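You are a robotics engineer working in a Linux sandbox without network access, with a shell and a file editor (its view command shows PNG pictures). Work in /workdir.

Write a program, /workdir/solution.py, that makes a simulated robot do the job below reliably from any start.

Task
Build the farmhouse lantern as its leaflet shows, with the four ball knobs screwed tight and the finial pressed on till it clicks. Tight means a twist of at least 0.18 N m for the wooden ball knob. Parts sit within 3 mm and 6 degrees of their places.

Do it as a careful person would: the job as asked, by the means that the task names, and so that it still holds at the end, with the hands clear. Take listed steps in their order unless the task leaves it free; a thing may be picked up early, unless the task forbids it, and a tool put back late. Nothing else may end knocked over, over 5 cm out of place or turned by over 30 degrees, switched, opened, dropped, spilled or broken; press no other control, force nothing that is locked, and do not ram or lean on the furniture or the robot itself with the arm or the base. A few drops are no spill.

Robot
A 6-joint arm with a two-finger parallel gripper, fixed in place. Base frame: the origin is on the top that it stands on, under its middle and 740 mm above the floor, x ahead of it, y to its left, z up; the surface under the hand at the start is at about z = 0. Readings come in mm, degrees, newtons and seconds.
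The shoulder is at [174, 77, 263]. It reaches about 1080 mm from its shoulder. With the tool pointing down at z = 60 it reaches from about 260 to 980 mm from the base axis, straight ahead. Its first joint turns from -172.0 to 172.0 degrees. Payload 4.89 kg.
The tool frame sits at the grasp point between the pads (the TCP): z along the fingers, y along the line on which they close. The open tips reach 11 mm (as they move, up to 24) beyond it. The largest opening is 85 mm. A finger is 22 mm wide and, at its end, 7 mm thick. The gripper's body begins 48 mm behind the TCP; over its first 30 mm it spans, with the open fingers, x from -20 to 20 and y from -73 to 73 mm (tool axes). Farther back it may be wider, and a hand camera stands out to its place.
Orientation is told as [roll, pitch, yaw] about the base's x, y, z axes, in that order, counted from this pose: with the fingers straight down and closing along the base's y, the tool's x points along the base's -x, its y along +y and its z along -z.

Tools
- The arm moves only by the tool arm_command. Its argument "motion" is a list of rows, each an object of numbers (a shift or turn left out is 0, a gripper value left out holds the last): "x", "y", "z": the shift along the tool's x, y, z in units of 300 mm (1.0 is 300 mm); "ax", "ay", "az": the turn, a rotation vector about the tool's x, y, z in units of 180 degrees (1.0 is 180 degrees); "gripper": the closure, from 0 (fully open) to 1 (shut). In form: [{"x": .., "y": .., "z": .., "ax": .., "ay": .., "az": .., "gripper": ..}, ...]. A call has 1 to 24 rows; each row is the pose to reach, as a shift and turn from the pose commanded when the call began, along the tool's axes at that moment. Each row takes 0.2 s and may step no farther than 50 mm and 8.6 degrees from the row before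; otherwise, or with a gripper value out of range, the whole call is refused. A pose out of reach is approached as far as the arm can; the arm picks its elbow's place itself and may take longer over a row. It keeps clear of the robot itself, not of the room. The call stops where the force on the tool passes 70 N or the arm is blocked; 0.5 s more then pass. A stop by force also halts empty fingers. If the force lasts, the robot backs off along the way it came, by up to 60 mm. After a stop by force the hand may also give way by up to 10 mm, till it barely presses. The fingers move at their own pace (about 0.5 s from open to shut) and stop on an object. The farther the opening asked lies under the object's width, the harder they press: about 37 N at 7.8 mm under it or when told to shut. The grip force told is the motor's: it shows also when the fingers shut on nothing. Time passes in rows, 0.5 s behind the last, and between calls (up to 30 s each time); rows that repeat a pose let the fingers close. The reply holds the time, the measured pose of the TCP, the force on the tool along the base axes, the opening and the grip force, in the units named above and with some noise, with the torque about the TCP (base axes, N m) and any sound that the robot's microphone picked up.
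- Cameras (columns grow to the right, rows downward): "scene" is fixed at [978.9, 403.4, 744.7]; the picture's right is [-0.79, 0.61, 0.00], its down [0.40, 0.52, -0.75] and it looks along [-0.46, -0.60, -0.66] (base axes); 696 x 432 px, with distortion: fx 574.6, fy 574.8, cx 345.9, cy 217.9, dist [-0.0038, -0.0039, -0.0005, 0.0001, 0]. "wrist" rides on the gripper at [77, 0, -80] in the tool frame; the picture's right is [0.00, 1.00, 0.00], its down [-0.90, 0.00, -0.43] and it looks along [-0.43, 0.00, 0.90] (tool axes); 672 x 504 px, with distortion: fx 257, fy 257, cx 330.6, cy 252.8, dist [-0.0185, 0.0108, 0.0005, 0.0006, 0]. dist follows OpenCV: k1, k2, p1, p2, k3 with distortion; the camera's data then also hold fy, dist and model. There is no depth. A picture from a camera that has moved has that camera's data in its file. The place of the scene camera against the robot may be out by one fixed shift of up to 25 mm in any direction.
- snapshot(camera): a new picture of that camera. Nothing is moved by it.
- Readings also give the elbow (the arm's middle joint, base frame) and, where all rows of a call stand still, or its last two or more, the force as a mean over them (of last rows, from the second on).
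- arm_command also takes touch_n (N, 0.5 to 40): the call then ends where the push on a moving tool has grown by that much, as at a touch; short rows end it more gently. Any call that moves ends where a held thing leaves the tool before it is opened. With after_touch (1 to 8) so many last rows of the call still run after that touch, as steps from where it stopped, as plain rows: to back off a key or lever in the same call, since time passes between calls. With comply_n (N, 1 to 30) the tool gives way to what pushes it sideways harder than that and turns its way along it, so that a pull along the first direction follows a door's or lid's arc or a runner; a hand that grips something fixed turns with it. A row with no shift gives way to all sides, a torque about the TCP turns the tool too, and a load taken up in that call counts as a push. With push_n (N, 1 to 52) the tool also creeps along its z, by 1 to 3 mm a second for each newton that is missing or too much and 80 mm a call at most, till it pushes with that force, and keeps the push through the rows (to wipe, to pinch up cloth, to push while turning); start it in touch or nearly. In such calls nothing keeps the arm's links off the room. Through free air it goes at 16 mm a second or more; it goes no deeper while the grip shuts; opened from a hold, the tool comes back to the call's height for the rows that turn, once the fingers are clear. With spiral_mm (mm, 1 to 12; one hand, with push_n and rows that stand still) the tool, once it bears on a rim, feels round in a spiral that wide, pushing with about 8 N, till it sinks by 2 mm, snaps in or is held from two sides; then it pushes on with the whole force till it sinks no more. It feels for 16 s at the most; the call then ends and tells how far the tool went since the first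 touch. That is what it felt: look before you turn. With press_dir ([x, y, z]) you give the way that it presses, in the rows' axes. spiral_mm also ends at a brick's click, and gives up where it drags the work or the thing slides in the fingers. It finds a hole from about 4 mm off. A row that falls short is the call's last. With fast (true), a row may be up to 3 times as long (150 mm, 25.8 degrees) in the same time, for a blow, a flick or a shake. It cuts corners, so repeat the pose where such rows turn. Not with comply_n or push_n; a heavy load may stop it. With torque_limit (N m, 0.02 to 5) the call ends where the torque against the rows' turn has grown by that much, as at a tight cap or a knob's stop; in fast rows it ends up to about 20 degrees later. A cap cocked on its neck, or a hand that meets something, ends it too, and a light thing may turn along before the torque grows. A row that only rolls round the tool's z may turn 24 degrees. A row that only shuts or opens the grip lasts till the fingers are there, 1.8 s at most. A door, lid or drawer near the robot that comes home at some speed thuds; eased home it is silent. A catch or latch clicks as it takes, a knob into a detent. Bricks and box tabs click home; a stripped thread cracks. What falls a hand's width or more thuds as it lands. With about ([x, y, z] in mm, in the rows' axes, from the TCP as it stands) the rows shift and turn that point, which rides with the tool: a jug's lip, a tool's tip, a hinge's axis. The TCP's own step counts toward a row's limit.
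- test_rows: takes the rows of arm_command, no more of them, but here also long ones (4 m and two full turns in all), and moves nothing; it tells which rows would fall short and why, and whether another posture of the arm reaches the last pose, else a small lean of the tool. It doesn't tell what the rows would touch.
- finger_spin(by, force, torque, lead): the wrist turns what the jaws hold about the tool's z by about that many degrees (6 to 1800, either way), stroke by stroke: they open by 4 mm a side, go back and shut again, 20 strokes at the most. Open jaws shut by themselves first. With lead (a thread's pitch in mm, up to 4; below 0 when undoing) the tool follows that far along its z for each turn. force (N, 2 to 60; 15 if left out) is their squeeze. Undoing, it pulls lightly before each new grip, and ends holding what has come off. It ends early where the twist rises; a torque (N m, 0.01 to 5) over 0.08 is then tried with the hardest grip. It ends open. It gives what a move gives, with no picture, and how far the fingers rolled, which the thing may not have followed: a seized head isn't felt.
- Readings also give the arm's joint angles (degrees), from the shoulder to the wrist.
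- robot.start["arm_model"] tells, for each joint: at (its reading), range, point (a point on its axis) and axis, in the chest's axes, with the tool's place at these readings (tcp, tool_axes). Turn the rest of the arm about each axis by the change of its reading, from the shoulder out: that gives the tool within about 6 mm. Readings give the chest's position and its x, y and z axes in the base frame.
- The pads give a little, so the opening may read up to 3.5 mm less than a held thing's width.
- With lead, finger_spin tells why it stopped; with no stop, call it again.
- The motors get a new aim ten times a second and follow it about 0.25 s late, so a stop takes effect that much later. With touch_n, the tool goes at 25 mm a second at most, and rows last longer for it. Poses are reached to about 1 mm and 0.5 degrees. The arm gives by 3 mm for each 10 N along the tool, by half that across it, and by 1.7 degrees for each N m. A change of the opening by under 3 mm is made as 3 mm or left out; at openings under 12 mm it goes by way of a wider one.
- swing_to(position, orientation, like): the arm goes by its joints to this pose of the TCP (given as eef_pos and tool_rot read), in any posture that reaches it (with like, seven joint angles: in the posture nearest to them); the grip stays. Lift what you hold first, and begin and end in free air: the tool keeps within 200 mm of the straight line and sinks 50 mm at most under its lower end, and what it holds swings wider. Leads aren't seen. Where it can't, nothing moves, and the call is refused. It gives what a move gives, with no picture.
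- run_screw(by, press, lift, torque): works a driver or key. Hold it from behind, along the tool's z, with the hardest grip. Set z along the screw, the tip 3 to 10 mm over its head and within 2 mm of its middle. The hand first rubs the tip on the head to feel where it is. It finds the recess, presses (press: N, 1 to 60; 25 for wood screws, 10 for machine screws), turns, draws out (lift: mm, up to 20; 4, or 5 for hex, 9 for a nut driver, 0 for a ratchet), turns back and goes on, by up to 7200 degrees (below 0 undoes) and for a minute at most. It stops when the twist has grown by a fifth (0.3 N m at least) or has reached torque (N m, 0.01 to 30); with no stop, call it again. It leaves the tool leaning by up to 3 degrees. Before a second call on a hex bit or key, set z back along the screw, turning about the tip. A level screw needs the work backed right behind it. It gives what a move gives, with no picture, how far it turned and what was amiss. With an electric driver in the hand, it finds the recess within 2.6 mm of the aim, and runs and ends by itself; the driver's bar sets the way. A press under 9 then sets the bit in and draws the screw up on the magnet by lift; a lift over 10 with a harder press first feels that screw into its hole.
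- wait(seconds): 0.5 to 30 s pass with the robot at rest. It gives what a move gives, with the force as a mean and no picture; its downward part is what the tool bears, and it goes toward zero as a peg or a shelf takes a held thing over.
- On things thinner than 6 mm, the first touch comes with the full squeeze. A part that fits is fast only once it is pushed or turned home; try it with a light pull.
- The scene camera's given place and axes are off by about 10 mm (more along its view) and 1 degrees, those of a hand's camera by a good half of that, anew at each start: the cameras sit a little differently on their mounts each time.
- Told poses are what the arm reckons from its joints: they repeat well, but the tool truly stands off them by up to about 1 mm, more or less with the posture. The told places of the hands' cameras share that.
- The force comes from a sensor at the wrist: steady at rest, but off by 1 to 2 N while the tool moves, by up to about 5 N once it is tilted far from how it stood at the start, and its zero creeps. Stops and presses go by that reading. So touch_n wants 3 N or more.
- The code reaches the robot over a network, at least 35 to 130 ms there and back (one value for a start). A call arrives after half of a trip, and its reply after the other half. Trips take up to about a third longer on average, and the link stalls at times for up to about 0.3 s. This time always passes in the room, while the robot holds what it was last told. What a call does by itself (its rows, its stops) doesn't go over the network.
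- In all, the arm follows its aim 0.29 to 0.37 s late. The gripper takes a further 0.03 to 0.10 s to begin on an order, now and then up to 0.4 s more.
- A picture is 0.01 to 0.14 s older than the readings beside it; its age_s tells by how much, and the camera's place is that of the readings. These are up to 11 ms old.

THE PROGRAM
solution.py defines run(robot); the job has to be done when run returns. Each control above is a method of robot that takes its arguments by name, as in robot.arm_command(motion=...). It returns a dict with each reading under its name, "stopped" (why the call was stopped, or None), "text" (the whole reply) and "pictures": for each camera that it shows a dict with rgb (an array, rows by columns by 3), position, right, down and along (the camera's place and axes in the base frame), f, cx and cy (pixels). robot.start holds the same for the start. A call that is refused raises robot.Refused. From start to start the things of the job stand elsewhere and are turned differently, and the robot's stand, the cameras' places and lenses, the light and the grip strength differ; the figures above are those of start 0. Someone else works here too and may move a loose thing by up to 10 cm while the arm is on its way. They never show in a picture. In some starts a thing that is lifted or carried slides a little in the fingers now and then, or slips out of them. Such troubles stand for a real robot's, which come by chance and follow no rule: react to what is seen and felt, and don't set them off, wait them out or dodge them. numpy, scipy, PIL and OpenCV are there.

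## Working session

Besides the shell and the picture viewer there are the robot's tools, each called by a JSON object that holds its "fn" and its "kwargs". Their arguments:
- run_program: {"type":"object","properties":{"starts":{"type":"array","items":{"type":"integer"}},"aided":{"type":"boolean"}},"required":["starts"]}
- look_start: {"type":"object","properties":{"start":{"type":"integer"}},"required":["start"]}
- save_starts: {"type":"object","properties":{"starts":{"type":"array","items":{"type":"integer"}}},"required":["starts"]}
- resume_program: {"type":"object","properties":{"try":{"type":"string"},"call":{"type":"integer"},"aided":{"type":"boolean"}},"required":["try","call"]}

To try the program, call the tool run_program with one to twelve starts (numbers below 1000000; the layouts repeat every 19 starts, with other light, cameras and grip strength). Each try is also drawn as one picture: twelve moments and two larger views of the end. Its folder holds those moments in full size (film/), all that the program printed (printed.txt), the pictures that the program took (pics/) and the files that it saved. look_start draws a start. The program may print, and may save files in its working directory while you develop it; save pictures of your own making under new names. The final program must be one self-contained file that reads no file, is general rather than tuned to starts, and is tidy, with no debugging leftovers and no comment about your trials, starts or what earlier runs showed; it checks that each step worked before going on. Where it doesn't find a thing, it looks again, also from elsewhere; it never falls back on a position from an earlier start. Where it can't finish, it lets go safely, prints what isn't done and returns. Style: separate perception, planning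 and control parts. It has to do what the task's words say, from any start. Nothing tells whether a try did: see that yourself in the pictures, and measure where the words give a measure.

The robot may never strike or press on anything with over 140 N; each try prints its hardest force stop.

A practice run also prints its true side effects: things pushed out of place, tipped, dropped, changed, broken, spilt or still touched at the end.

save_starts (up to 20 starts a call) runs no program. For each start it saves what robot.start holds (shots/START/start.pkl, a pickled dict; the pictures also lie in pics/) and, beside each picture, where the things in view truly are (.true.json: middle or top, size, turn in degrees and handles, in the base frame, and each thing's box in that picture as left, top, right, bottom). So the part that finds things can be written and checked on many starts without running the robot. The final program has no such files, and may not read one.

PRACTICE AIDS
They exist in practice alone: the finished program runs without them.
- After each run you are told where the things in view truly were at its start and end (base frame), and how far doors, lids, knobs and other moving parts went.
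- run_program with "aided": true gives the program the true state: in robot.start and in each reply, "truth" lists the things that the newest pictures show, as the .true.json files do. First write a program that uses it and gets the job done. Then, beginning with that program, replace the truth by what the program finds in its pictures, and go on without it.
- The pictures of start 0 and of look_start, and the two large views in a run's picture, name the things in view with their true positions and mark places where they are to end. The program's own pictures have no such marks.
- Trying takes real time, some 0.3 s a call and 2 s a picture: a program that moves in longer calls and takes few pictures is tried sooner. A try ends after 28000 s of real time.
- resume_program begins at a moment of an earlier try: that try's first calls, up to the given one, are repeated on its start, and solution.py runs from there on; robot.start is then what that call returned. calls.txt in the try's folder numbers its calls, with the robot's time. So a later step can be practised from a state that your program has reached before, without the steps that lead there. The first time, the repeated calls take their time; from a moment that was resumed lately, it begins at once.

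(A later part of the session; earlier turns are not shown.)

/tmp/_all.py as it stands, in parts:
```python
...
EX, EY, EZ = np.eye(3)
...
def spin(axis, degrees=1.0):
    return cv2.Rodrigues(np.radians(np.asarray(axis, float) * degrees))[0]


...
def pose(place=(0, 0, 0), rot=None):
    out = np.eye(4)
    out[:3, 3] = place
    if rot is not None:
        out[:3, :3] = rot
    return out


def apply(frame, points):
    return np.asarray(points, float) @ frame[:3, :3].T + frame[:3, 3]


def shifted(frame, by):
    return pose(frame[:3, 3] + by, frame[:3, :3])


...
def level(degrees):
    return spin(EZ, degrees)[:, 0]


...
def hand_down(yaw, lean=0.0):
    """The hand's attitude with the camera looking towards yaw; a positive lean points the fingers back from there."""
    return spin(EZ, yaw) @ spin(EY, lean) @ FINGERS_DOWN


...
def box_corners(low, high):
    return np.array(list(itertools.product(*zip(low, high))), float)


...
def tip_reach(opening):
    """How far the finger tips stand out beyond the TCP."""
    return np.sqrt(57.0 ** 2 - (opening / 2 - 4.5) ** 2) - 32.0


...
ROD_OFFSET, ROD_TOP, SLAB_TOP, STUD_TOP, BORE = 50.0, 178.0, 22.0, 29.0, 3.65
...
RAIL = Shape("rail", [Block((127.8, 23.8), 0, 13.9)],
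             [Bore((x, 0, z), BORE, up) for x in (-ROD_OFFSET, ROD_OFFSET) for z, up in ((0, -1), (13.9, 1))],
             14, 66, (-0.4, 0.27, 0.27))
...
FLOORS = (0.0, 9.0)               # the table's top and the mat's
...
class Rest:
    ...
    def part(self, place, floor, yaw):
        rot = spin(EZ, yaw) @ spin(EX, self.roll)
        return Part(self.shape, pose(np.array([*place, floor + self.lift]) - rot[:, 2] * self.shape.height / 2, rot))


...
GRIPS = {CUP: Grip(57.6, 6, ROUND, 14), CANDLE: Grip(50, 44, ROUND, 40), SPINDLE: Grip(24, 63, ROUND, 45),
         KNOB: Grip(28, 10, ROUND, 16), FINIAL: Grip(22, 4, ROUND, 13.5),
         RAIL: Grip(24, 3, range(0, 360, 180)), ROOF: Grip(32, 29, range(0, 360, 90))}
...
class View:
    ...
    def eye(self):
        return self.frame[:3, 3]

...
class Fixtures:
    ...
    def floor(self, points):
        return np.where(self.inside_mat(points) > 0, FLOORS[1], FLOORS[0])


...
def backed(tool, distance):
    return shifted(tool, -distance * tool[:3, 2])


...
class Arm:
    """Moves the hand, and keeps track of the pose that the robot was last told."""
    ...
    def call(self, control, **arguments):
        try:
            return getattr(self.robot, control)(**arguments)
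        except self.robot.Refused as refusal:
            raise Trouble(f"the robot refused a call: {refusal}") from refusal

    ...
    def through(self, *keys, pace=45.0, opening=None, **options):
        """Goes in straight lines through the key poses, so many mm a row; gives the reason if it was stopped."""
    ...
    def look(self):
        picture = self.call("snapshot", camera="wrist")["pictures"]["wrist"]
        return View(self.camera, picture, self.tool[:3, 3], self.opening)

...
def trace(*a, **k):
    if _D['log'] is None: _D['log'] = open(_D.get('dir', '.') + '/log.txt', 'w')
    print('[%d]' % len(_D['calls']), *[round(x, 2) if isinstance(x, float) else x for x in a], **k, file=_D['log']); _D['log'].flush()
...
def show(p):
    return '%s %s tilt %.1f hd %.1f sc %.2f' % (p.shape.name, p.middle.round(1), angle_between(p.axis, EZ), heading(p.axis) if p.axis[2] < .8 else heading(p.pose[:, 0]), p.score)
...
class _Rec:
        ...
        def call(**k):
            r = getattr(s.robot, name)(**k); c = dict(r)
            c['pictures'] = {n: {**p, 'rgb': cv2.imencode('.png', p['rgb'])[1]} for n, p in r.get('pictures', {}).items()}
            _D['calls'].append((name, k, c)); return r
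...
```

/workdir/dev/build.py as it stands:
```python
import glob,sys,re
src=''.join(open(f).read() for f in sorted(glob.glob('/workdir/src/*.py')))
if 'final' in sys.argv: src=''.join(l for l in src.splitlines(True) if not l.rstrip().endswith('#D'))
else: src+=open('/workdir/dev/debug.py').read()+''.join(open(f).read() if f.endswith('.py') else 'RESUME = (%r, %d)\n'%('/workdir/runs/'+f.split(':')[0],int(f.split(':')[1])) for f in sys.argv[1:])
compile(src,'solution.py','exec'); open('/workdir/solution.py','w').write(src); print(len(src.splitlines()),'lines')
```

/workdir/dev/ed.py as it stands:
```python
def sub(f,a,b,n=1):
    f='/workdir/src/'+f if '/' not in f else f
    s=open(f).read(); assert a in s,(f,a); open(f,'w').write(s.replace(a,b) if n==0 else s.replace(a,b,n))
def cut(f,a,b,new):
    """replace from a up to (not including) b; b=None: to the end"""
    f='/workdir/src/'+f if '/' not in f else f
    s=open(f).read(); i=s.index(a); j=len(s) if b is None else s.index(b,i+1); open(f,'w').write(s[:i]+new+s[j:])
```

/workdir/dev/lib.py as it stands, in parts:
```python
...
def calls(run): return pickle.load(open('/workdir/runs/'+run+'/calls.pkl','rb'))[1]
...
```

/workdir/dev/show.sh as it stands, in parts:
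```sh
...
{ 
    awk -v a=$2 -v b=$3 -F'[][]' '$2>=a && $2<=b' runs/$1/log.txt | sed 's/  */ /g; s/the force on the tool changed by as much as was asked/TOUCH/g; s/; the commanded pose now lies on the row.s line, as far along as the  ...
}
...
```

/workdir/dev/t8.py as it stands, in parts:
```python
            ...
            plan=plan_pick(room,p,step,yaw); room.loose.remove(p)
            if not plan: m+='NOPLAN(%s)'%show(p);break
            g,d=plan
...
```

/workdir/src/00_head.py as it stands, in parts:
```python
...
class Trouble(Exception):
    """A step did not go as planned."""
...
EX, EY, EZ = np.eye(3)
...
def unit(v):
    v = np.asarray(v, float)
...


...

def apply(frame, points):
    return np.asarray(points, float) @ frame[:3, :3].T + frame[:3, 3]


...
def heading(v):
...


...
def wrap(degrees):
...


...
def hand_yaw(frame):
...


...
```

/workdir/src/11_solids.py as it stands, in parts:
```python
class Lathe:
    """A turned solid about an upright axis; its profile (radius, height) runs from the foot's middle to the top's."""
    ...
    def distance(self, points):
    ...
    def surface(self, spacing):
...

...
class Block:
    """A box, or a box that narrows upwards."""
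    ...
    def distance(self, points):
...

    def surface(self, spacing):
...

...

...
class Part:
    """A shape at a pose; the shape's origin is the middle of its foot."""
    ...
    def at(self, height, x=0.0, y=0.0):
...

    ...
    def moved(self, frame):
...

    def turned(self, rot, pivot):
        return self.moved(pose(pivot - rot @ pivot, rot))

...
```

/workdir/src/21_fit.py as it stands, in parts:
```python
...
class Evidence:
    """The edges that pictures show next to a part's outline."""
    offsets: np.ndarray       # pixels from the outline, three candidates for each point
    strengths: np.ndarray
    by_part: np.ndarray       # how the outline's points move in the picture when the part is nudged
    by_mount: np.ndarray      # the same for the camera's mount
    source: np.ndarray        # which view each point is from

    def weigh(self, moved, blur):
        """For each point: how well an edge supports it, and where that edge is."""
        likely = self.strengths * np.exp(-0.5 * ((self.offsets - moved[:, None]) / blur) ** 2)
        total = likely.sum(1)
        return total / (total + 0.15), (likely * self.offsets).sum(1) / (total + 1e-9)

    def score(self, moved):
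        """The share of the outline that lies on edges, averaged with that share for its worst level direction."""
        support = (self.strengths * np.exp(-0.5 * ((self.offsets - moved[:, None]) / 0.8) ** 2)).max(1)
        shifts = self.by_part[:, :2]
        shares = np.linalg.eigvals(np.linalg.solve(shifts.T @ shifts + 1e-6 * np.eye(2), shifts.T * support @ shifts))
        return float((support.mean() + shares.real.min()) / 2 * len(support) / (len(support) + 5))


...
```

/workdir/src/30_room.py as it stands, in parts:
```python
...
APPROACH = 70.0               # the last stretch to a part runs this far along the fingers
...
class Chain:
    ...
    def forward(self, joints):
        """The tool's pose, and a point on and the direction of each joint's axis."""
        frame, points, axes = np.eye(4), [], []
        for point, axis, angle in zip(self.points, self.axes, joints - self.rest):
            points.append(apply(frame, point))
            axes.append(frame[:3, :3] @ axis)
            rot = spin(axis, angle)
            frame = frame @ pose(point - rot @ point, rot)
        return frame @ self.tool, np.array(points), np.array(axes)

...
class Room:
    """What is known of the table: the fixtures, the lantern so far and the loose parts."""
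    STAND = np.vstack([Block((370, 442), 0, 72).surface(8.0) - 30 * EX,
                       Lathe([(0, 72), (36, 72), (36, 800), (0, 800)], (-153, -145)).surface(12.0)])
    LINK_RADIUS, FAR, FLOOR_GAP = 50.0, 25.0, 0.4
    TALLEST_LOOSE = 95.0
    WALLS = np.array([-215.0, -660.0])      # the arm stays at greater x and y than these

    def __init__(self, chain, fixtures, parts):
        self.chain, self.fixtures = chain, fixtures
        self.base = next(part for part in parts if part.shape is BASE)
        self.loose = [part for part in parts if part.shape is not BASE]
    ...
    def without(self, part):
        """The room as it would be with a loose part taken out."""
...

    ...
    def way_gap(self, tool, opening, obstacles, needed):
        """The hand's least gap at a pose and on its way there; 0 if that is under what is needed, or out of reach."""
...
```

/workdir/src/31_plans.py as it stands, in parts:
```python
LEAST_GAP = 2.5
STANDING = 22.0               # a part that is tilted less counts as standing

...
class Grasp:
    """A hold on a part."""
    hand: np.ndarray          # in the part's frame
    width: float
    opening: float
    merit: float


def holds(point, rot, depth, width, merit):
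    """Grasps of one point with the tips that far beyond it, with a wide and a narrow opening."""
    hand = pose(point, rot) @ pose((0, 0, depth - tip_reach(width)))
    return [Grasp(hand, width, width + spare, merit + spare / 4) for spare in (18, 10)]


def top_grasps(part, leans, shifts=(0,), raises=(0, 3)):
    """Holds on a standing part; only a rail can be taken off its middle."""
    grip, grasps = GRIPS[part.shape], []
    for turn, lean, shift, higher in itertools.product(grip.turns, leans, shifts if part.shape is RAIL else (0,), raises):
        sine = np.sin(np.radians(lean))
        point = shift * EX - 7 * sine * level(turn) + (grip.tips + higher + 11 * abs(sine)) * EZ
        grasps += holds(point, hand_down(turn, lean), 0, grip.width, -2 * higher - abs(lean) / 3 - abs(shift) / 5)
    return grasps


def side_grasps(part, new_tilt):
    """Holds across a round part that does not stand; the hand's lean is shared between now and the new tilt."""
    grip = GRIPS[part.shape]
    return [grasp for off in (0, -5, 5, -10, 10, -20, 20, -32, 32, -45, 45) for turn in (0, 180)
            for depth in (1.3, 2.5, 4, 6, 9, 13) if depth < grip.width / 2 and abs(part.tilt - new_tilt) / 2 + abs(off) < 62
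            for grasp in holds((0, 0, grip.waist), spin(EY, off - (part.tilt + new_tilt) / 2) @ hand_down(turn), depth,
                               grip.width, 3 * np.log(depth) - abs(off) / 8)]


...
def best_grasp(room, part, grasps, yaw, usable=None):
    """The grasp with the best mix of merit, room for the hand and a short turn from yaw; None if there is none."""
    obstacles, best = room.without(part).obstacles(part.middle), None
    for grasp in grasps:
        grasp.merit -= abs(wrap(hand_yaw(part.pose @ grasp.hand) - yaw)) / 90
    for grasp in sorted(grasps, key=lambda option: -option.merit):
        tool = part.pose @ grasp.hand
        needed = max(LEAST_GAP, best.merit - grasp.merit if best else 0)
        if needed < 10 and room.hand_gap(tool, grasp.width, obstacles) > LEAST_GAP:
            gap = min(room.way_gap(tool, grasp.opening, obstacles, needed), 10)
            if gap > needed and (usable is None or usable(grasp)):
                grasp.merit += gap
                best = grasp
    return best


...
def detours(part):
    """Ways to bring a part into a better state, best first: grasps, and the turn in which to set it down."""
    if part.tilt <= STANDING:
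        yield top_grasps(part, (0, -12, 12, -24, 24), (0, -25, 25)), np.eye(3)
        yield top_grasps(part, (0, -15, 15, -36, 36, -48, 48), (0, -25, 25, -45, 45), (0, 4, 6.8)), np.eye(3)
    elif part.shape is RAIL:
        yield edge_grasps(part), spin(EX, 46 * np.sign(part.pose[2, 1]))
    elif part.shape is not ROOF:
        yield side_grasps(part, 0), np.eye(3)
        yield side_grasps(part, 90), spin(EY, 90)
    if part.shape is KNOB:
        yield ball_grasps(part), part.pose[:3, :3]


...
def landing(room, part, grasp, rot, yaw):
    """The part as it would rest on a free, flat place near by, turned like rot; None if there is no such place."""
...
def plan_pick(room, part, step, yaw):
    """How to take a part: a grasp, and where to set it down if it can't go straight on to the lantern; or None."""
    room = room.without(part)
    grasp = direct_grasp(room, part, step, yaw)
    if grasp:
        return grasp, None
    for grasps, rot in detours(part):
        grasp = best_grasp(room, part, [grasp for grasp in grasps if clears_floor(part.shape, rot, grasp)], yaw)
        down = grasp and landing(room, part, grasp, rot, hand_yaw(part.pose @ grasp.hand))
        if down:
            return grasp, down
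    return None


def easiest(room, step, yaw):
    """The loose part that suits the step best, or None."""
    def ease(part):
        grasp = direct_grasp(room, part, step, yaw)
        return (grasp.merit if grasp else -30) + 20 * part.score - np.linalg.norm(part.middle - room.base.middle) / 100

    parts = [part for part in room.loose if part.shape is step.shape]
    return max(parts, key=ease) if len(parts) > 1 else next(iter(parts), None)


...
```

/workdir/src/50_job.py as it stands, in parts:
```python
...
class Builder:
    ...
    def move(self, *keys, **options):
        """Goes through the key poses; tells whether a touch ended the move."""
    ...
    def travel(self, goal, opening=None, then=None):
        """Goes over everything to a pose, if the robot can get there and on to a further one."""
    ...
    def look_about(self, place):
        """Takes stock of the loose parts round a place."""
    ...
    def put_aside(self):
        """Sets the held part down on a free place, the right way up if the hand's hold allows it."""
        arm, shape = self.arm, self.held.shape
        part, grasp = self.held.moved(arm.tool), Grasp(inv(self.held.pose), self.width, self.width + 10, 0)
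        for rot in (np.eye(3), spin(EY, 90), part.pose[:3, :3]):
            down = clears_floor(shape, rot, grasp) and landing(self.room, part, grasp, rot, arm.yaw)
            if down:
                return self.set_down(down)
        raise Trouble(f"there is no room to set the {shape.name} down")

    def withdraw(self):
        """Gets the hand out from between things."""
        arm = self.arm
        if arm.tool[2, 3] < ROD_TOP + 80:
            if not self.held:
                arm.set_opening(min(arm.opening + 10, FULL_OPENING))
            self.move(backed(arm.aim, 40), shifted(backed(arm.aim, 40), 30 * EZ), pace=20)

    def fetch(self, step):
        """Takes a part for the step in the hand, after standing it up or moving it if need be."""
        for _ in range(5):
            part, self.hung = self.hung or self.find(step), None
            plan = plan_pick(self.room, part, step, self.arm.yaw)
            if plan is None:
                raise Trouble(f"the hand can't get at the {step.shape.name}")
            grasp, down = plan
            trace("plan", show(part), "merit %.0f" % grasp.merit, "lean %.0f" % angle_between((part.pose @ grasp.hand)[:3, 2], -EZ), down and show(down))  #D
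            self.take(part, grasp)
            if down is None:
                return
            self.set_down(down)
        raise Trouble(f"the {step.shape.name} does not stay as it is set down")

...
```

```bash
cd /workdir && cat dev/pics.py; python - <<'E'
import pickle
C=pickle.load(open('runs/019_start11/calls.pkl','rb'))[1]
for k in (78,80,81): print(k,[l for l in C[k-1][2]['text'].split('\n') if l.split(':')[0] not in ('chest position','chest axes','elbow','joint angles')])
E
python dev/pics.py 3 130 60 540 420 1.4 019_start11:76 019_start11:79 019_start11:82 019_start11:84 019_start11:86 019_start11:91
```

```text
import sys,cv2,numpy as np,glob
# pics.py cols x0 y0 x1 y1 scale run:call ...
n=int(sys.argv[1]);x0,y0,x1,y1=map(int,sys.argv[2:6]);s=float(sys.argv[6]);ims=[]
for a in sys.argv[7:]:
    r,k=a.split(':');f=glob.glob('/workdir/runs/%s/sk%s.jpg'%(r,k if '_' in k else '%03d'%int(k)))[0];im=cv2.imread(f)
    if im.shape[:2]==(1008,1344): im=im[y0:y1,x0:x1]
    im=cv2.resize(im,None,fx=s,fy=s,interpolation=cv2.INTER_AREA if s<1 else cv2.INTER_CUBIC);cv2.putText(im,a,(5,18),0,.6,(0,0,255),2);ims.append(im)
h=max(i.shape[0] for i in ims);w=max(i.shape[1] for i in ims)
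ims=[np.pad(i,((0,h-i.shape[0]),(0,w-i.shape[1]),(0,0))) for i in ims];ims+=[ims[0]*0]*(-len(ims)%n)
cv2.imwrite('/workdir/v/a.png',np.vstack([np.hstack(ims[k:k+n]) for k in range(0,len(ims),n)]))
78 ['clock: 20.9', 'eef_pos: [178.8, -171.9, 46.1]', 'tool_rot: [25.0, 0.0, 90.0]', 'force: [-1.6, -1.5, 0.1]', 'moment: [0.12, -0.05, -0.05]', 'opening: 0.0', 'finger_force: 0.2', "joints allow a turn about the tool's z of: [330.0, -20.0]", 'stops so far: 1, the hardest at 70 N', 'stopped in row 6: the force on the tool passed its limit at 70 N (the readings are from after the stop); the commanded pose is now the measured one']
80 ['clock: 22.4', 'eef_pos: [179.5, -172.0, 46.3]', 'tool_rot: [24.9, 0.0, 90.0]', 'force: [1.4, 0.2, 6.4]', 'mean force: [1.06, 0.12, 6.39]', 'moment: [0.16, -0.01, -0.07]', 'opening: 0.0', 'finger_force: 0.0', "joints allow a turn about the tool's z of: [330.0, -20.0]", 'stops so far: 1, the hardest at 70 N']
81 ['clock: 23.5', 'eef_pos: [182.5, -175.4, 47.0]', 'tool_rot: [24.9, 0.0, 90.0]', 'force: [-1.6, -0.4, -1.7]', 'moment: [0.09, -0.09, -0.01]', 'opening: 0.0', 'finger_force: 0.1', "joints allow a turn about the tool's z of: [330.0, -20.0]", 'stops so far: 2, the hardest at 70 N', 'stopped in row 3: the force on the tool passed its limit at 70 N (the readings are from after the stop); the commanded pose is now the measured one']Traceback (most recent call last):
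  File "/workdir/dev/pics.py", line 5, in <module>
    r,k=a.split(':');f=glob.glob('/workdir/runs/%s/sk%s.jpg'%(r,k if '_' in k else '%03d'%int(k)))[0];im=cv2.imread(f)
                       ~~~~~~~~~~~~~~~~~~~~~~~~~~~~~~~~~~~~~~~~~~~~~~~~~~~~~~~~~~~~~~~~~~~~~~~~~~~^^^
IndexError: list index out of range
```

View /workdir/v/a.png

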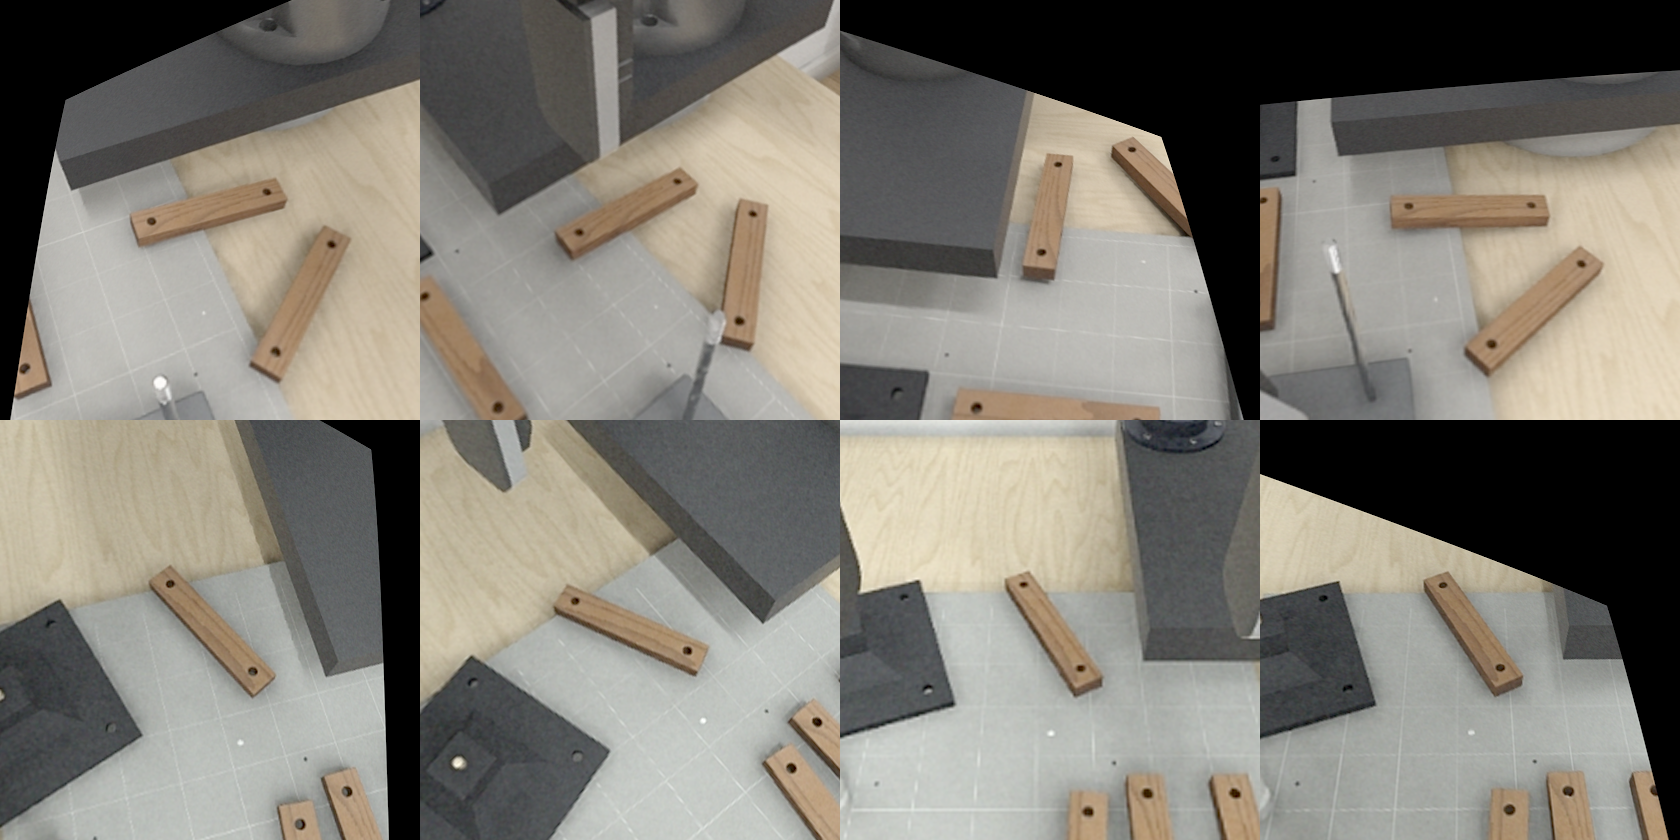

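```bash
cd /workdir && cat > dev/raw.py <<'E'
import sys,pickle,cv2,numpy as np
# raw.py run cols x0 y0 x1 y1 scale call ...
C=pickle.load(open('/workdir/runs/%s/calls.pkl'%sys.argv[1],'rb'))[1]
n,x0,y0,x1,y1=map(int,sys.argv[2:7]);s=float(sys.argv[7]);ims=[]
for k in sys.argv[8:]:
    im=cv2.imdecode(C[int(k)-1][2]['pictures']['wrist']['rgb'],1)[y0:y1,x0:x1,::-1]
    im=cv2.resize((255*(im/255.)**.7).astype('u1'),None,fx=s,fy=s,interpolation=cv2.INTER_CUBIC);cv2.putText(im,k,(5,18),0,.6,(0,0,255),2);ims.append(im)
ims+=[ims[0]*0]*(-len(ims)%n)
cv2.imwrite('/workdir/v/a.png',np.vstack([np.hstack(ims[k:k+n]) for k in range(0,len(ims),n)]))
E
python dev/raw.py 019_start11 3 130 60 540 420 1.3 76 79 82 84 86 91
```

```text
(no output)
```

View /workdir/v/a.png

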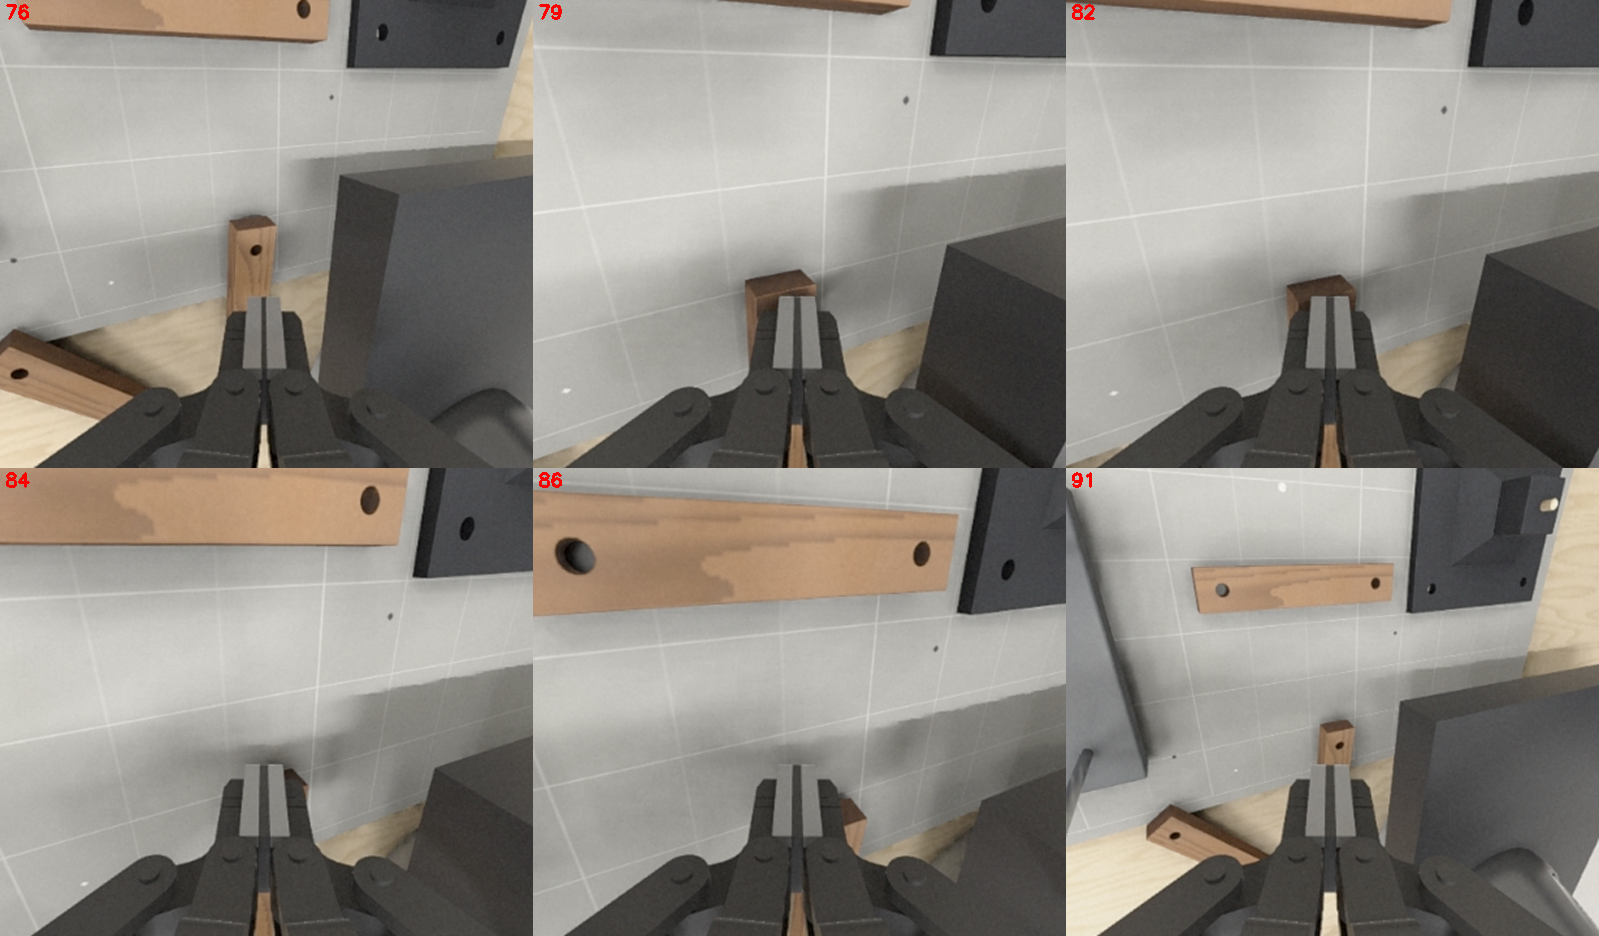

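```bash
cd /workdir && cat > dev/x_drag.py <<'E'

def _run(robot):
    arm = Arm(robot)
    arm.through(pose((480,-200,330), hand_down(0)), opening=5)
    def drag(place,way,lean,turn,pull,mode):
        trace('---',place,way,lean,turn,pull,mode)
        rot=spin(np.cross(EZ,level(way)),lean)@hand_down(way+turn)
        tips=apply(pose(rot=rot),box_corners((-11,-10,tip_reach(5)),(11,10,tip_reach(5)-0.01)))
        low=tips[tips[:,2]<tips[:,2].min()+0.1].mean(0)
        T=pose(np.array(place)-low,rot)
        arm.through(pose((*arm.aim[:2,3],320),arm.aim[:3,:3]),pose((*backed(T,70)[:2,3],320),rot)); arm.through(backed(T,70)); arm.look(); arm.through(shifted(T,(0,0,8)),pace=15)
        arm.through(shifted(T,(0,0,-6)),pace=2,touch_n=3)
        if mode:
            arm.through(shifted(arm.aim,pull),pace=3,push_n=mode,press_dir=(rot.T@-EZ).tolist())
        else:
            arm.through(shifted(arm.tool,(0,0,-1)))
            for k in range(3): arm.through(shifted(arm.aim,np.array(pull)/3),pace=3)
        arm.through(shifted(arm.aim,(0,0,30))); arm.through(backed(arm.aim,50)); arm.look()
    drag((567,-333,23),0,0,0,(40,0,0),6)
    drag((566,-276,23),0,30,0,(40,0,0),0)
    drag((721,-139,23),0,0,0,(0,-40,0),12)
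    drag((174,-150,23),0,35,0,(20,-25,0),6)
E
python dev/build.py dev/x_drag.py
```

```text
1949 lines
```

{"fn": "run_program", "kwargs": {"starts": [11], "aided": true}}

```text
start 11: the program ran to its end; ended at 73 s after 40 calls; force stops 0; side effects: none; picture: runs/020_start11/film.png
truly, at the start (base frame, mm): slate lantern base middle [380.0, -250.0, 98.0], turned -179.0 degrees; candle cup middle [453.0, -444.0, 20.0], turned 95.0 degrees; flameless candle middle [317.0, -421.0, 51.0], turned 137.0 degrees; lantern rail middle [268.0, -83.0, 12.0], turned 128.0 degrees; lantern rail middle [542.0, -177.0, 16.0], turned 24.0 degrees; lantern rail middle [173.0, -118.0, 15.0], turned -91.0 degrees; lantern rail middle [721.0, -139.0, 16.0], turned -107.0 degrees; white spindle middle [448.0, -359.0, 49.0], turned 165.0 degrees; white spindle middle [392.0, -402.0, 49.0], turned -76.0 degrees; white spindle middle [100.0, -515.0, 12.0], turned -1.0 degrees; white spindle middle [583.0, -412.0, 49.0], turned -179.0 degrees; lantern rail middle [196.0, -282.0, 16.0], turned -179.0 degrees; lantern rail middle [566.0, -276.0, 16.0], turned 177.0 degrees; lantern rail middle [197.0, -463.0, 16.0], turned -178.0 degrees; lantern rail middle [567.0, -333.0, 16.0], turned 176.0 degrees; lantern roof middle [43.0, -330.0, 37.0], turned -178.0 degrees
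truly, at the end (base frame, mm): slate lantern base middle [380.0, -250.0, 98.0], turned -179.0 degrees; candle cup middle [453.0, -444.0, 20.0], turned 95.0 degrees; flameless candle middle [317.0, -421.0, 51.0], turned 137.0 degrees; lantern rail middle [268.0, -83.0, 12.0], turned 128.0 degrees; lantern rail middle [542.0, -177.0, 16.0], turned 24.0 degrees; lantern rail middle [191.0, -137.0, 16.0], turned -88.0 degrees; lantern rail middle [721.0, -139.0, 16.0], turned -107.0 degrees; white spindle middle [448.0, -359.0, 49.0], turned 165.0 degrees; white spindle middle [392.0, -402.0, 49.0], turned -76.0 degrees; white spindle middle [100.0, -515.0, 12.0], turned -1.0 degrees; white spindle middle [583.0, -412.0, 49.0], turned -179.0 degrees; lantern rail middle [196.0, -282.0, 16.0], turned -179.0 degrees; lantern rail middle [566.0, -276.0, 16.0], turned 177.0 degrees; lantern rail middle [197.0, -463.0, 16.0], turned -178.0 degrees; lantern rail middle [634.0, -362.0, 16.0], turned 174.0 degrees; lantern roof middle [43.0, -330.0, 37.0], turned -178.0 degrees
```

```bash
cd /workdir && sed 's/  */ /g; s/the force on the tool changed by as much as was asked/TOUCH/' runs/020_start11/log.txt | grep -v "{} .* None $" | cut -c1-260; grep -c . runs/020_start11/log.txt
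```

```text
[1] --- (567, -333, 23) 0 0 0 (40, 0, 0) 6
[6] rows 8 None {'touch_n': 3} [ 567.1 -333.3 41.8] err [ 0.1 -0.3 -0.16 0. 0. 0. ] F [0.7, -0.5, 0.4] op 5.1 None 
[7] rows 15 None {'push_n': 6, 'press_dir': [0.0, 0.0, 1.0]} [ 606.1 -333.6 41. ] err [-0.92 -0.53 -0.92 -0.2 0.2 -0.1 ] F [-3.4, -0.2, 4.9] op 4.8 None 
[10] --- (566, -276, 23) 0 30 0 (40, 0, 0) 0
[15] rows 8 None {'touch_n': 3} [ 568.9 -275.8 49.5] err [-0.05 0.2 5.38 -0.09 0. -0.05] F [-0.8, -0.1, 0.7] op 4.8 stopped in row 7: TOUCH; the commanded pose now lies on the row's line, as far along as the tool got 
[22] --- (721, -139, 23) 0 0 0 (0, -40, 0) 12
[27] rows 9 None {'touch_n': 3} [ 720.8 -138.9 47.2] err [-0.2 0.1 5.24 0. -0.1 0.1 ] F [0.3, 0.2, 0.8] op 5.1 stopped in row 8: TOUCH; the commanded pose now lies on the row's line, as far along as the tool got 
[28] rows 15 None {'push_n': 12, 'press_dir': [0.0, 0.0, 1.0]} [ 722.1 -176.9 47.2] err [ 1.3 2. 0. 0.5 -0.1 0. ] F [0.7, 6.6, 9.9] op 6.1 None 
[31] --- (174, -150, 23) 0 35 0 (20, -25, 0) 6
[36] rows 9 None {'touch_n': 3} [ 179.6 -149.4 48.8] err [ 0.29 0.6 5.04 0. 0.1 -0.1 ] F [-0.9, -0.2, -0.9] op 4.8 stopped in row 7: TOUCH; the commanded pose now lies on the row's line, as far along as the tool got 
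[37] rows 12 None {'push_n': 6, 'press_dir': [-0.573576436351046, 0.0, 0.8191520442889918]} [ 199.2 -174.3 48.7] err [-0.4 0.1 -0.1 -0.08 -0.2 0.16] F [-4.1, 1.6, 3.7] op 5.1 None 
[40] END real 24.92 cpu 0.62
37
```

```bash
cd /workdir && sed 's/  */ /g' runs/020_start11/log.txt | awk -F'[][]' '$2>=15 && $2<=19' | cut -c1-160; python dev/raw.py 020_start11 4 130 60 540 420 1 4 10 13 22 25 31 34 40
```

```text
[15] rows 8 None {'touch_n': 3} [ 568.9 -275.8 49.5] err [-0.05 0.2 5.38 -0.09 0. -0.05] F [-0.8, -0.1, 0.7] op 4.8 stopped in row 7: the force on the tool chan
[16] rows 3 None {} [ 568.9 -275.9 49.5] err [ 0. -0.1 1. 0. 0. 0. ] F [-1.6, 0.0, 2.8] op 5.1 None 
[17] rows 7 None {} [ 582.4 -275.6 49.5] err [0.17 0.2 1. 0. 0.3 0.1 ] F [-3.6, -1.0, 2.7] op 4.8 None 
[18] rows 7 None {} [ 595. -276. 49.3] err [-0.61 -0.25 0.55 0.09 0.15 -0. ] F [-4.3, -1.0, 3.5] op 4.8 None 
[19] rows 7 None {} [ 608.8 -275.6 49.5] err [ 0.01 0.21 0.61 0.04 0.07 -0. ] F [-2.3, -0.9, 3.2] op 4.8 None 
```

View /workdir/v/a.png

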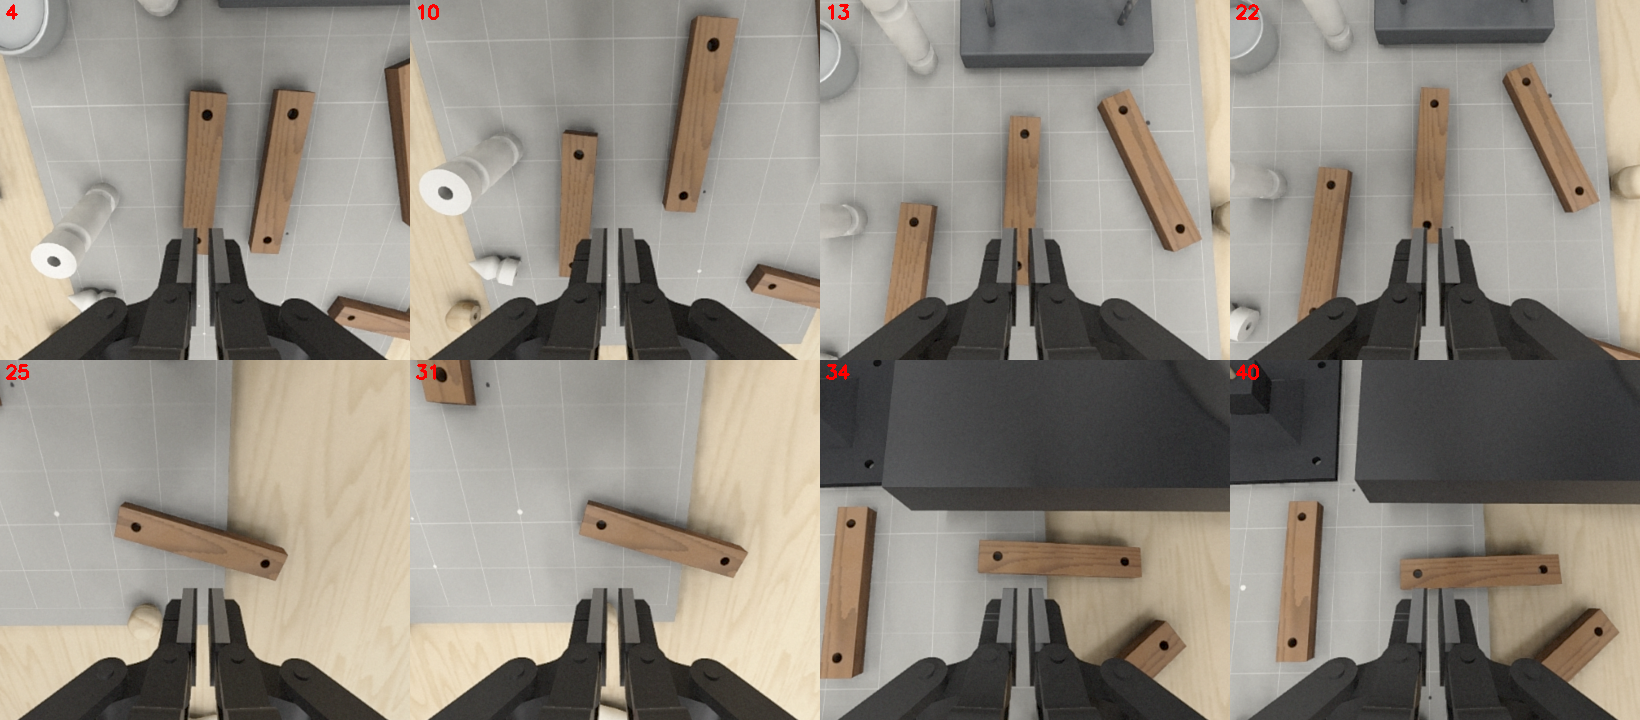

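```bash
cd /workdir
cat > /tmp/e.py <<'E'
exec(open('/workdir/dev/ed.py').read())
sub('00_head.py','''def apply(frame''','''def about(pivot, rot):
    return pose(pivot - rot @ pivot, rot)


def apply(frame''')
sub('11_solids.py','return self.moved(pose(pivot - rot @ pivot, rot))','return self.moved(about(pivot, rot))')
sub('30_room.py','''            rot = spin(axis, angle)
            frame = frame @ pose(point - rot @ point, rot)
''','''            frame = frame @ about(point, spin(axis, angle))
''')
sub('30_room.py','''    STAND = np.vstack([Block((370, 442), 0, 72).surface(8.0) - 30 * EX,
''','''    STAND = np.vstack([Block((364, 436), 38, 70).surface(6.0) - 30 * EX,
                       Lathe([(0, 0), (150, 0), (150, 38), (0, 38)]).surface(10.0),
''')
sub('31_plans.py','''    hand: np.ndarray          # in the part's frame
    width: float
    opening: float
    merit: float
''','''    hand: np.ndarray          # in the part's frame
    width: float
    opening: float
    merit: float
    skew: np.ndarray          # of the hand while it closes; the pads then roll the part square

    def tool(self, part):
        return part.pose @ self.skew @ self.hand
''')
sub('31_plans.py','''def holds(point, rot, depth, width, merit):''','''def holds(point, rot, depth, width, merit, roll=0):''')
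sub('31_plans.py','''merit + spare / 4) for spare''','''merit + spare / 4, about(point, spin(EX, roll))) for spare''')
cut('31_plans.py','def top_grasps','def side_grasps','''def top_grasps(part, leans, shifts=(0,), raises=(0, 3), rolls=(0,)):
    """Holds on a standing part; only a rail can be taken off its middle, or with the hand rolled to a side."""
    grip, grasps = GRIPS[part.shape], []
    if part.shape is not RAIL:
        shifts = rolls = (0,)
    for turn, lean, shift, higher, roll in itertools.product(grip.turns, leans, shifts, raises, rolls):
        sine = np.sin(np.radians(lean))
        point = shift * EX - 7 * sine * level(turn) + (grip.tips + higher + 11 * abs(sine) + 0.3 * abs(roll)) * EZ
        if point[2] < part.shape.height + 11 * abs(sine) - 3:
            grasps += holds(point, hand_down(turn, lean), 0, grip.width,
                            -2 * higher - abs(lean) / 3 - abs(shift) / 5 - abs(roll) / 2, roll)
    return grasps


''')
sub('31_plans.py','abs(wrap(hand_yaw(part.pose @ grasp.hand) - yaw)) / 90','abs(wrap(hand_yaw(grasp.tool(part)) - yaw)) / 90')
sub('31_plans.py','''        tool = part.pose @ grasp.hand
        needed''','''        tool = grasp.tool(part)
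        needed''')
sub('31_plans.py','''        yield top_grasps(part, (0, -15, 15, -36, 36, -48, 48), (0, -25, 25, -45, 45), (0, 4, 6.8)), np.eye(3)
''','''        yield top_grasps(part, range(-48, 49, 12), (0, -25, 25, -45, 45), (0, 4, 6.8), (0, -8, 8, -15, 15)), np.eye(3)
''')
sub('31_plans.py','landing(room, part, grasp, rot, hand_yaw(part.pose @ grasp.hand))','landing(room, part, grasp, rot, hand_yaw(grasp.tool(part)))')
sub('31_plans.py','''def easiest(''','''def towed(rail, hole, pull):
    """A rail after one of its holes was drawn along; the other end trails."""
    end = hole + pull
    tail = 2 * rail.at(RAIL.height) - hole
    for place in np.linspace(hole, end, 8):
        tail = place + 2 * ROD_OFFSET * unit((tail - place) * (1, 1, 0))
    return Part(RAIL, pose((end + tail) / 2 - RAIL.height * EZ, spin(EZ, heading(end - tail))))


def plan_tow(room, rail, step, yaw):
    """For a rail that can't be gripped: a pose with a finger's corner in its hole, and a pull that frees it; or None."""
    room = room.without(rail)
    obstacles, options = room.obstacles(rail.middle), []
    things = obstacles[obstacles[:, 2] > FLOORS[1]]
    corners = box_corners((-11, -TOW_OPENING / 2 - 7, 0), (11, TOW_OPENING / 2 + 7, tip_reach(TOW_OPENING)))
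    for end, way, turn in itertools.product((-ROD_OFFSET, ROD_OFFSET), range(0, 360, 20), range(45, 360, 90)):
        hole, rot = rail.at(RAIL.height, end), spin(level(way + 90), 40) @ hand_down(way + turn)
        hole[2] = room.fixtures.floor(hole) + RAIL.height
        tool = pose(hole - min(corners @ rot.T, key=lambda corner: corner[2]), rot)
        gap = room.way_gap(tool, TOW_OPENING, obstacles, LEAST_GAP)
        for pull in (far * level(way + aside) for aside in (0, -25, 25, -50, 50) for far in (60, 100) if gap):
            after = towed(rail, hole, pull)
            if room.fixtures.floor(hole + pull) == room.fixtures.floor(hole):
                merit = min(gap, 6) * 3 + min(after.distance(things, 60).min(), 50) - abs(wrap(hand_yaw(tool) - yaw)) / 90
                options.append((merit, tool, pull, after))
    for _, tool, pull, after in sorted(options, key=lambda option: -option[0])[:40]:
        if (all(room.way_gap(shifted(tool, share * pull), TOW_OPENING, obstacles, LEAST_GAP) for share in (0.25, 0.5, 0.75, 1))
                and plan_pick(room, after, step, yaw)):
            return tool, pull, after
    return None


def easiest(''')
sub('31_plans.py','''STANDING = 22.0 ''','''TOW_OPENING = 5.0
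STANDING = 22.0 ''')
sub('50_job.py','''        tool = part.pose @ grasp.hand
        self.travel''','''        tool = grasp.tool(part)
        self.travel''')
sub('50_job.py','''        tool = part.pose @ grasp.hand
        self.move''','''        tool = grasp.tool(part)
        self.move''')
sub('50_job.py','self.width, self.width + 10, 0)','self.width, self.width + 10, 0, np.eye(4))')
sub('50_job.py','''            if plan is None:
                raise Trouble(f"the hand can't get at the {step.shape.name}")
''','''            if plan is None:
                self.tow(part, step)
                continue
''')
sub('50_job.py','''    def withdraw(self):''','''    def tow(self, part, step):
        """Draws a rail that the hand can't grip into the open, with the corner of a finger in its hole."""
        arm, room = self.arm, self.room
        plan = part.shape is RAIL and part.tilt < STANDING and plan_tow(room, part, step, arm.yaw)
        if not plan:
            raise Trouble(f"the hand can't get at the {step.shape.name}")
        tool, pull, after = plan
        trace("tow", show(part), tool[:3, 3], pull, show(after))  #D
        self.travel(backed(tool, APPROACH), TOW_OPENING, tool)
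        self.move(backed(tool, 25))
        self.move(backed(tool, 12), shifted(tool, 5 * EZ), shifted(tool, -5 * EZ), pace=2.5, touch_n=3)
        self.move(shifted(arm.tool, -0.7 * EZ))
        self.move(shifted(arm.aim, pull), pace=4, touch_n=12)
        self.move(shifted(arm.aim, 12 * EZ), shifted(backed(arm.aim, APPROACH), 12 * EZ), pace=20)
        self.last_place = (part.middle + after.middle) / 2 * (1, 1, 0)
        part.pose = after.pose
        self.look_about(self.last_place)

    def withdraw(self):''')
sub('/workdir/dev/t8.py',"            if not plan: m+=","""            if not plan and p.shape is RAIL:
                t0=time.time(); tow=plan_tow(room,p,step,yaw)
                if tow: m+='TOW(%s %s %s %.0fs)'%(tow[0][:3,3],tow[1],show(tow[2]),time.time()-t0); room.loose.append(tow[2]); continue
            if not plan: m+=""")
E
python /tmp/e.py && export OMP_NUM_THREADS=1 OPENBLAS_NUM_THREADS=1 && (python dev/t8.py 0 2 > /tmp/a.txt 2>&1 & python dev/t8.py 11 3 > /tmp/b.txt 2>&1; wait; cat /tmp/a.txt /tmp/b.txt)
```

```text
0 32s cu14 ca14 ra14/84 ra14/84 ra14/69 ra14/69 sp14 sp14 sp14 sp14 ra10 ra3 ra14 ra>0(7,l0)14 ro14 kn14 kn14 kn14 kn>0(10,l11)14 fi>90(21,l0)>0(18,l40)14
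2 29s cu14 ca14 ra14/84 ra14/84 ra14/69 ra14/69 sp14 sp14 sp14 sp14 ra14 ra14 ra10 ra>0(5,l0)14 ro>0(6,l23)14 kn14 kn14 kn14 kn14 fi>90(21,l0)>0(16,l35)14
11 46s cu14 ca14 ra14/84 ra14/84 ra14/69 ra14/69 sp14 sp14 sp14 sp>90(16,l20)>0(19,l40)14 ra14 ra14 ra>0(6,l20)14 raTOW([177.51 -72.6   42.44] [98.48 17.36  0.  ] rail [237.4 -86.5   7. ] tilt 0.0 hd 44.9 sc 0.00 6s)>0(-1,l23)14 ro>0(6,l23)14 kn14 kn14 kn14 kn>90(20,l0)>0(19,l35)14 fi>90(20,l0)>0(17,l40)14
3 19s cu14 ca14 ra14/84 ra14/84 ra14/69 ra14/69 sp14 sp14 sp14 sp14 ra14 ra10 ra7 ra>0(-2,l24)14 ro10 kn14 kn14 kn14 kn14 fi>90(18,l0)>0(18,l45)14
```

```bash
cd /workdir && python dev/build.py && cat > dev/knobs.py <<'E'
import sys,re,glob
for d in sys.argv[1:]:
    L=open(d+'/log.txt').read().split('\n'); cur=None; out=[]
    for l in L:
        if '=====' in l or 'END' in l:
            if cur and cur[0] in('knob','finial'): out.append(' '.join(map(str,cur[1:])))
            cur=[l.split()[3] if '=====' in l else '']
        elif cur:
            if '] left' in l: cur.append('L%.1f'%float(l.split()[2]))
            m=re.search(r'fingers rolled: ([\d.-]+)',l)
            if m: cur.append('%d%s'%(float(m[1]),'T' if 'torque asked' in l else '' if ' None [' in l else '?'))
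            if '] pressed' in l: cur.append('P'+l.split()[2]+':'+l.split()[3])
            m=re.search(r'placed ([\d.]+) \[(.*)\]',l)
            if m: cur.append('sc%s z%.1f'%(m[1],float(m[2].split()[2])))
    print(d[5:],' | '.join(out))
E
python dev/knobs.py runs/018_*
```

```text
1991 lines
018_start1 L6.3 1120 900 181T sc0.78 z0.1 | L6.8 1060 900 284T sc0.81 z0.1 | L6.7 960 900 406T sc0.86 z0.6 | L7.0 1210 900 181T sc0.74 z-0.1 | L6.9 L1.8 P12:1.64 P18:-1.26 P25:-2.96 sc0.77 z0.7
018_start12 L6.2 970 900 342T sc0.88 z-1.7 | L6.4 910 900 429T sc0.79 z-1.9 | L6.0 1000 900 359? 382T sc0.78 z-1.1 | L6.0 1050 900 256T sc0.73 z-0.2 | L6.5 L1.8 P12:0.47 sc0.74 z0.1
018_start5 L6.5 1120 900 233T sc0.82 z-0.1 | L10.0 L7.2 1040 900 308T sc0.83 z-0.3 | L6.2 990 900 277T sc0.78 z0.4 | L6.2 1040 900 257T sc0.73 z-0.3 | L7.4 L2.2 P12:2.08 P18:-0.12 sc0.71 z0.7
018_start6 L6.2 1010 900 464T sc0.12 z-3.0 sc0.22 z6.8
```

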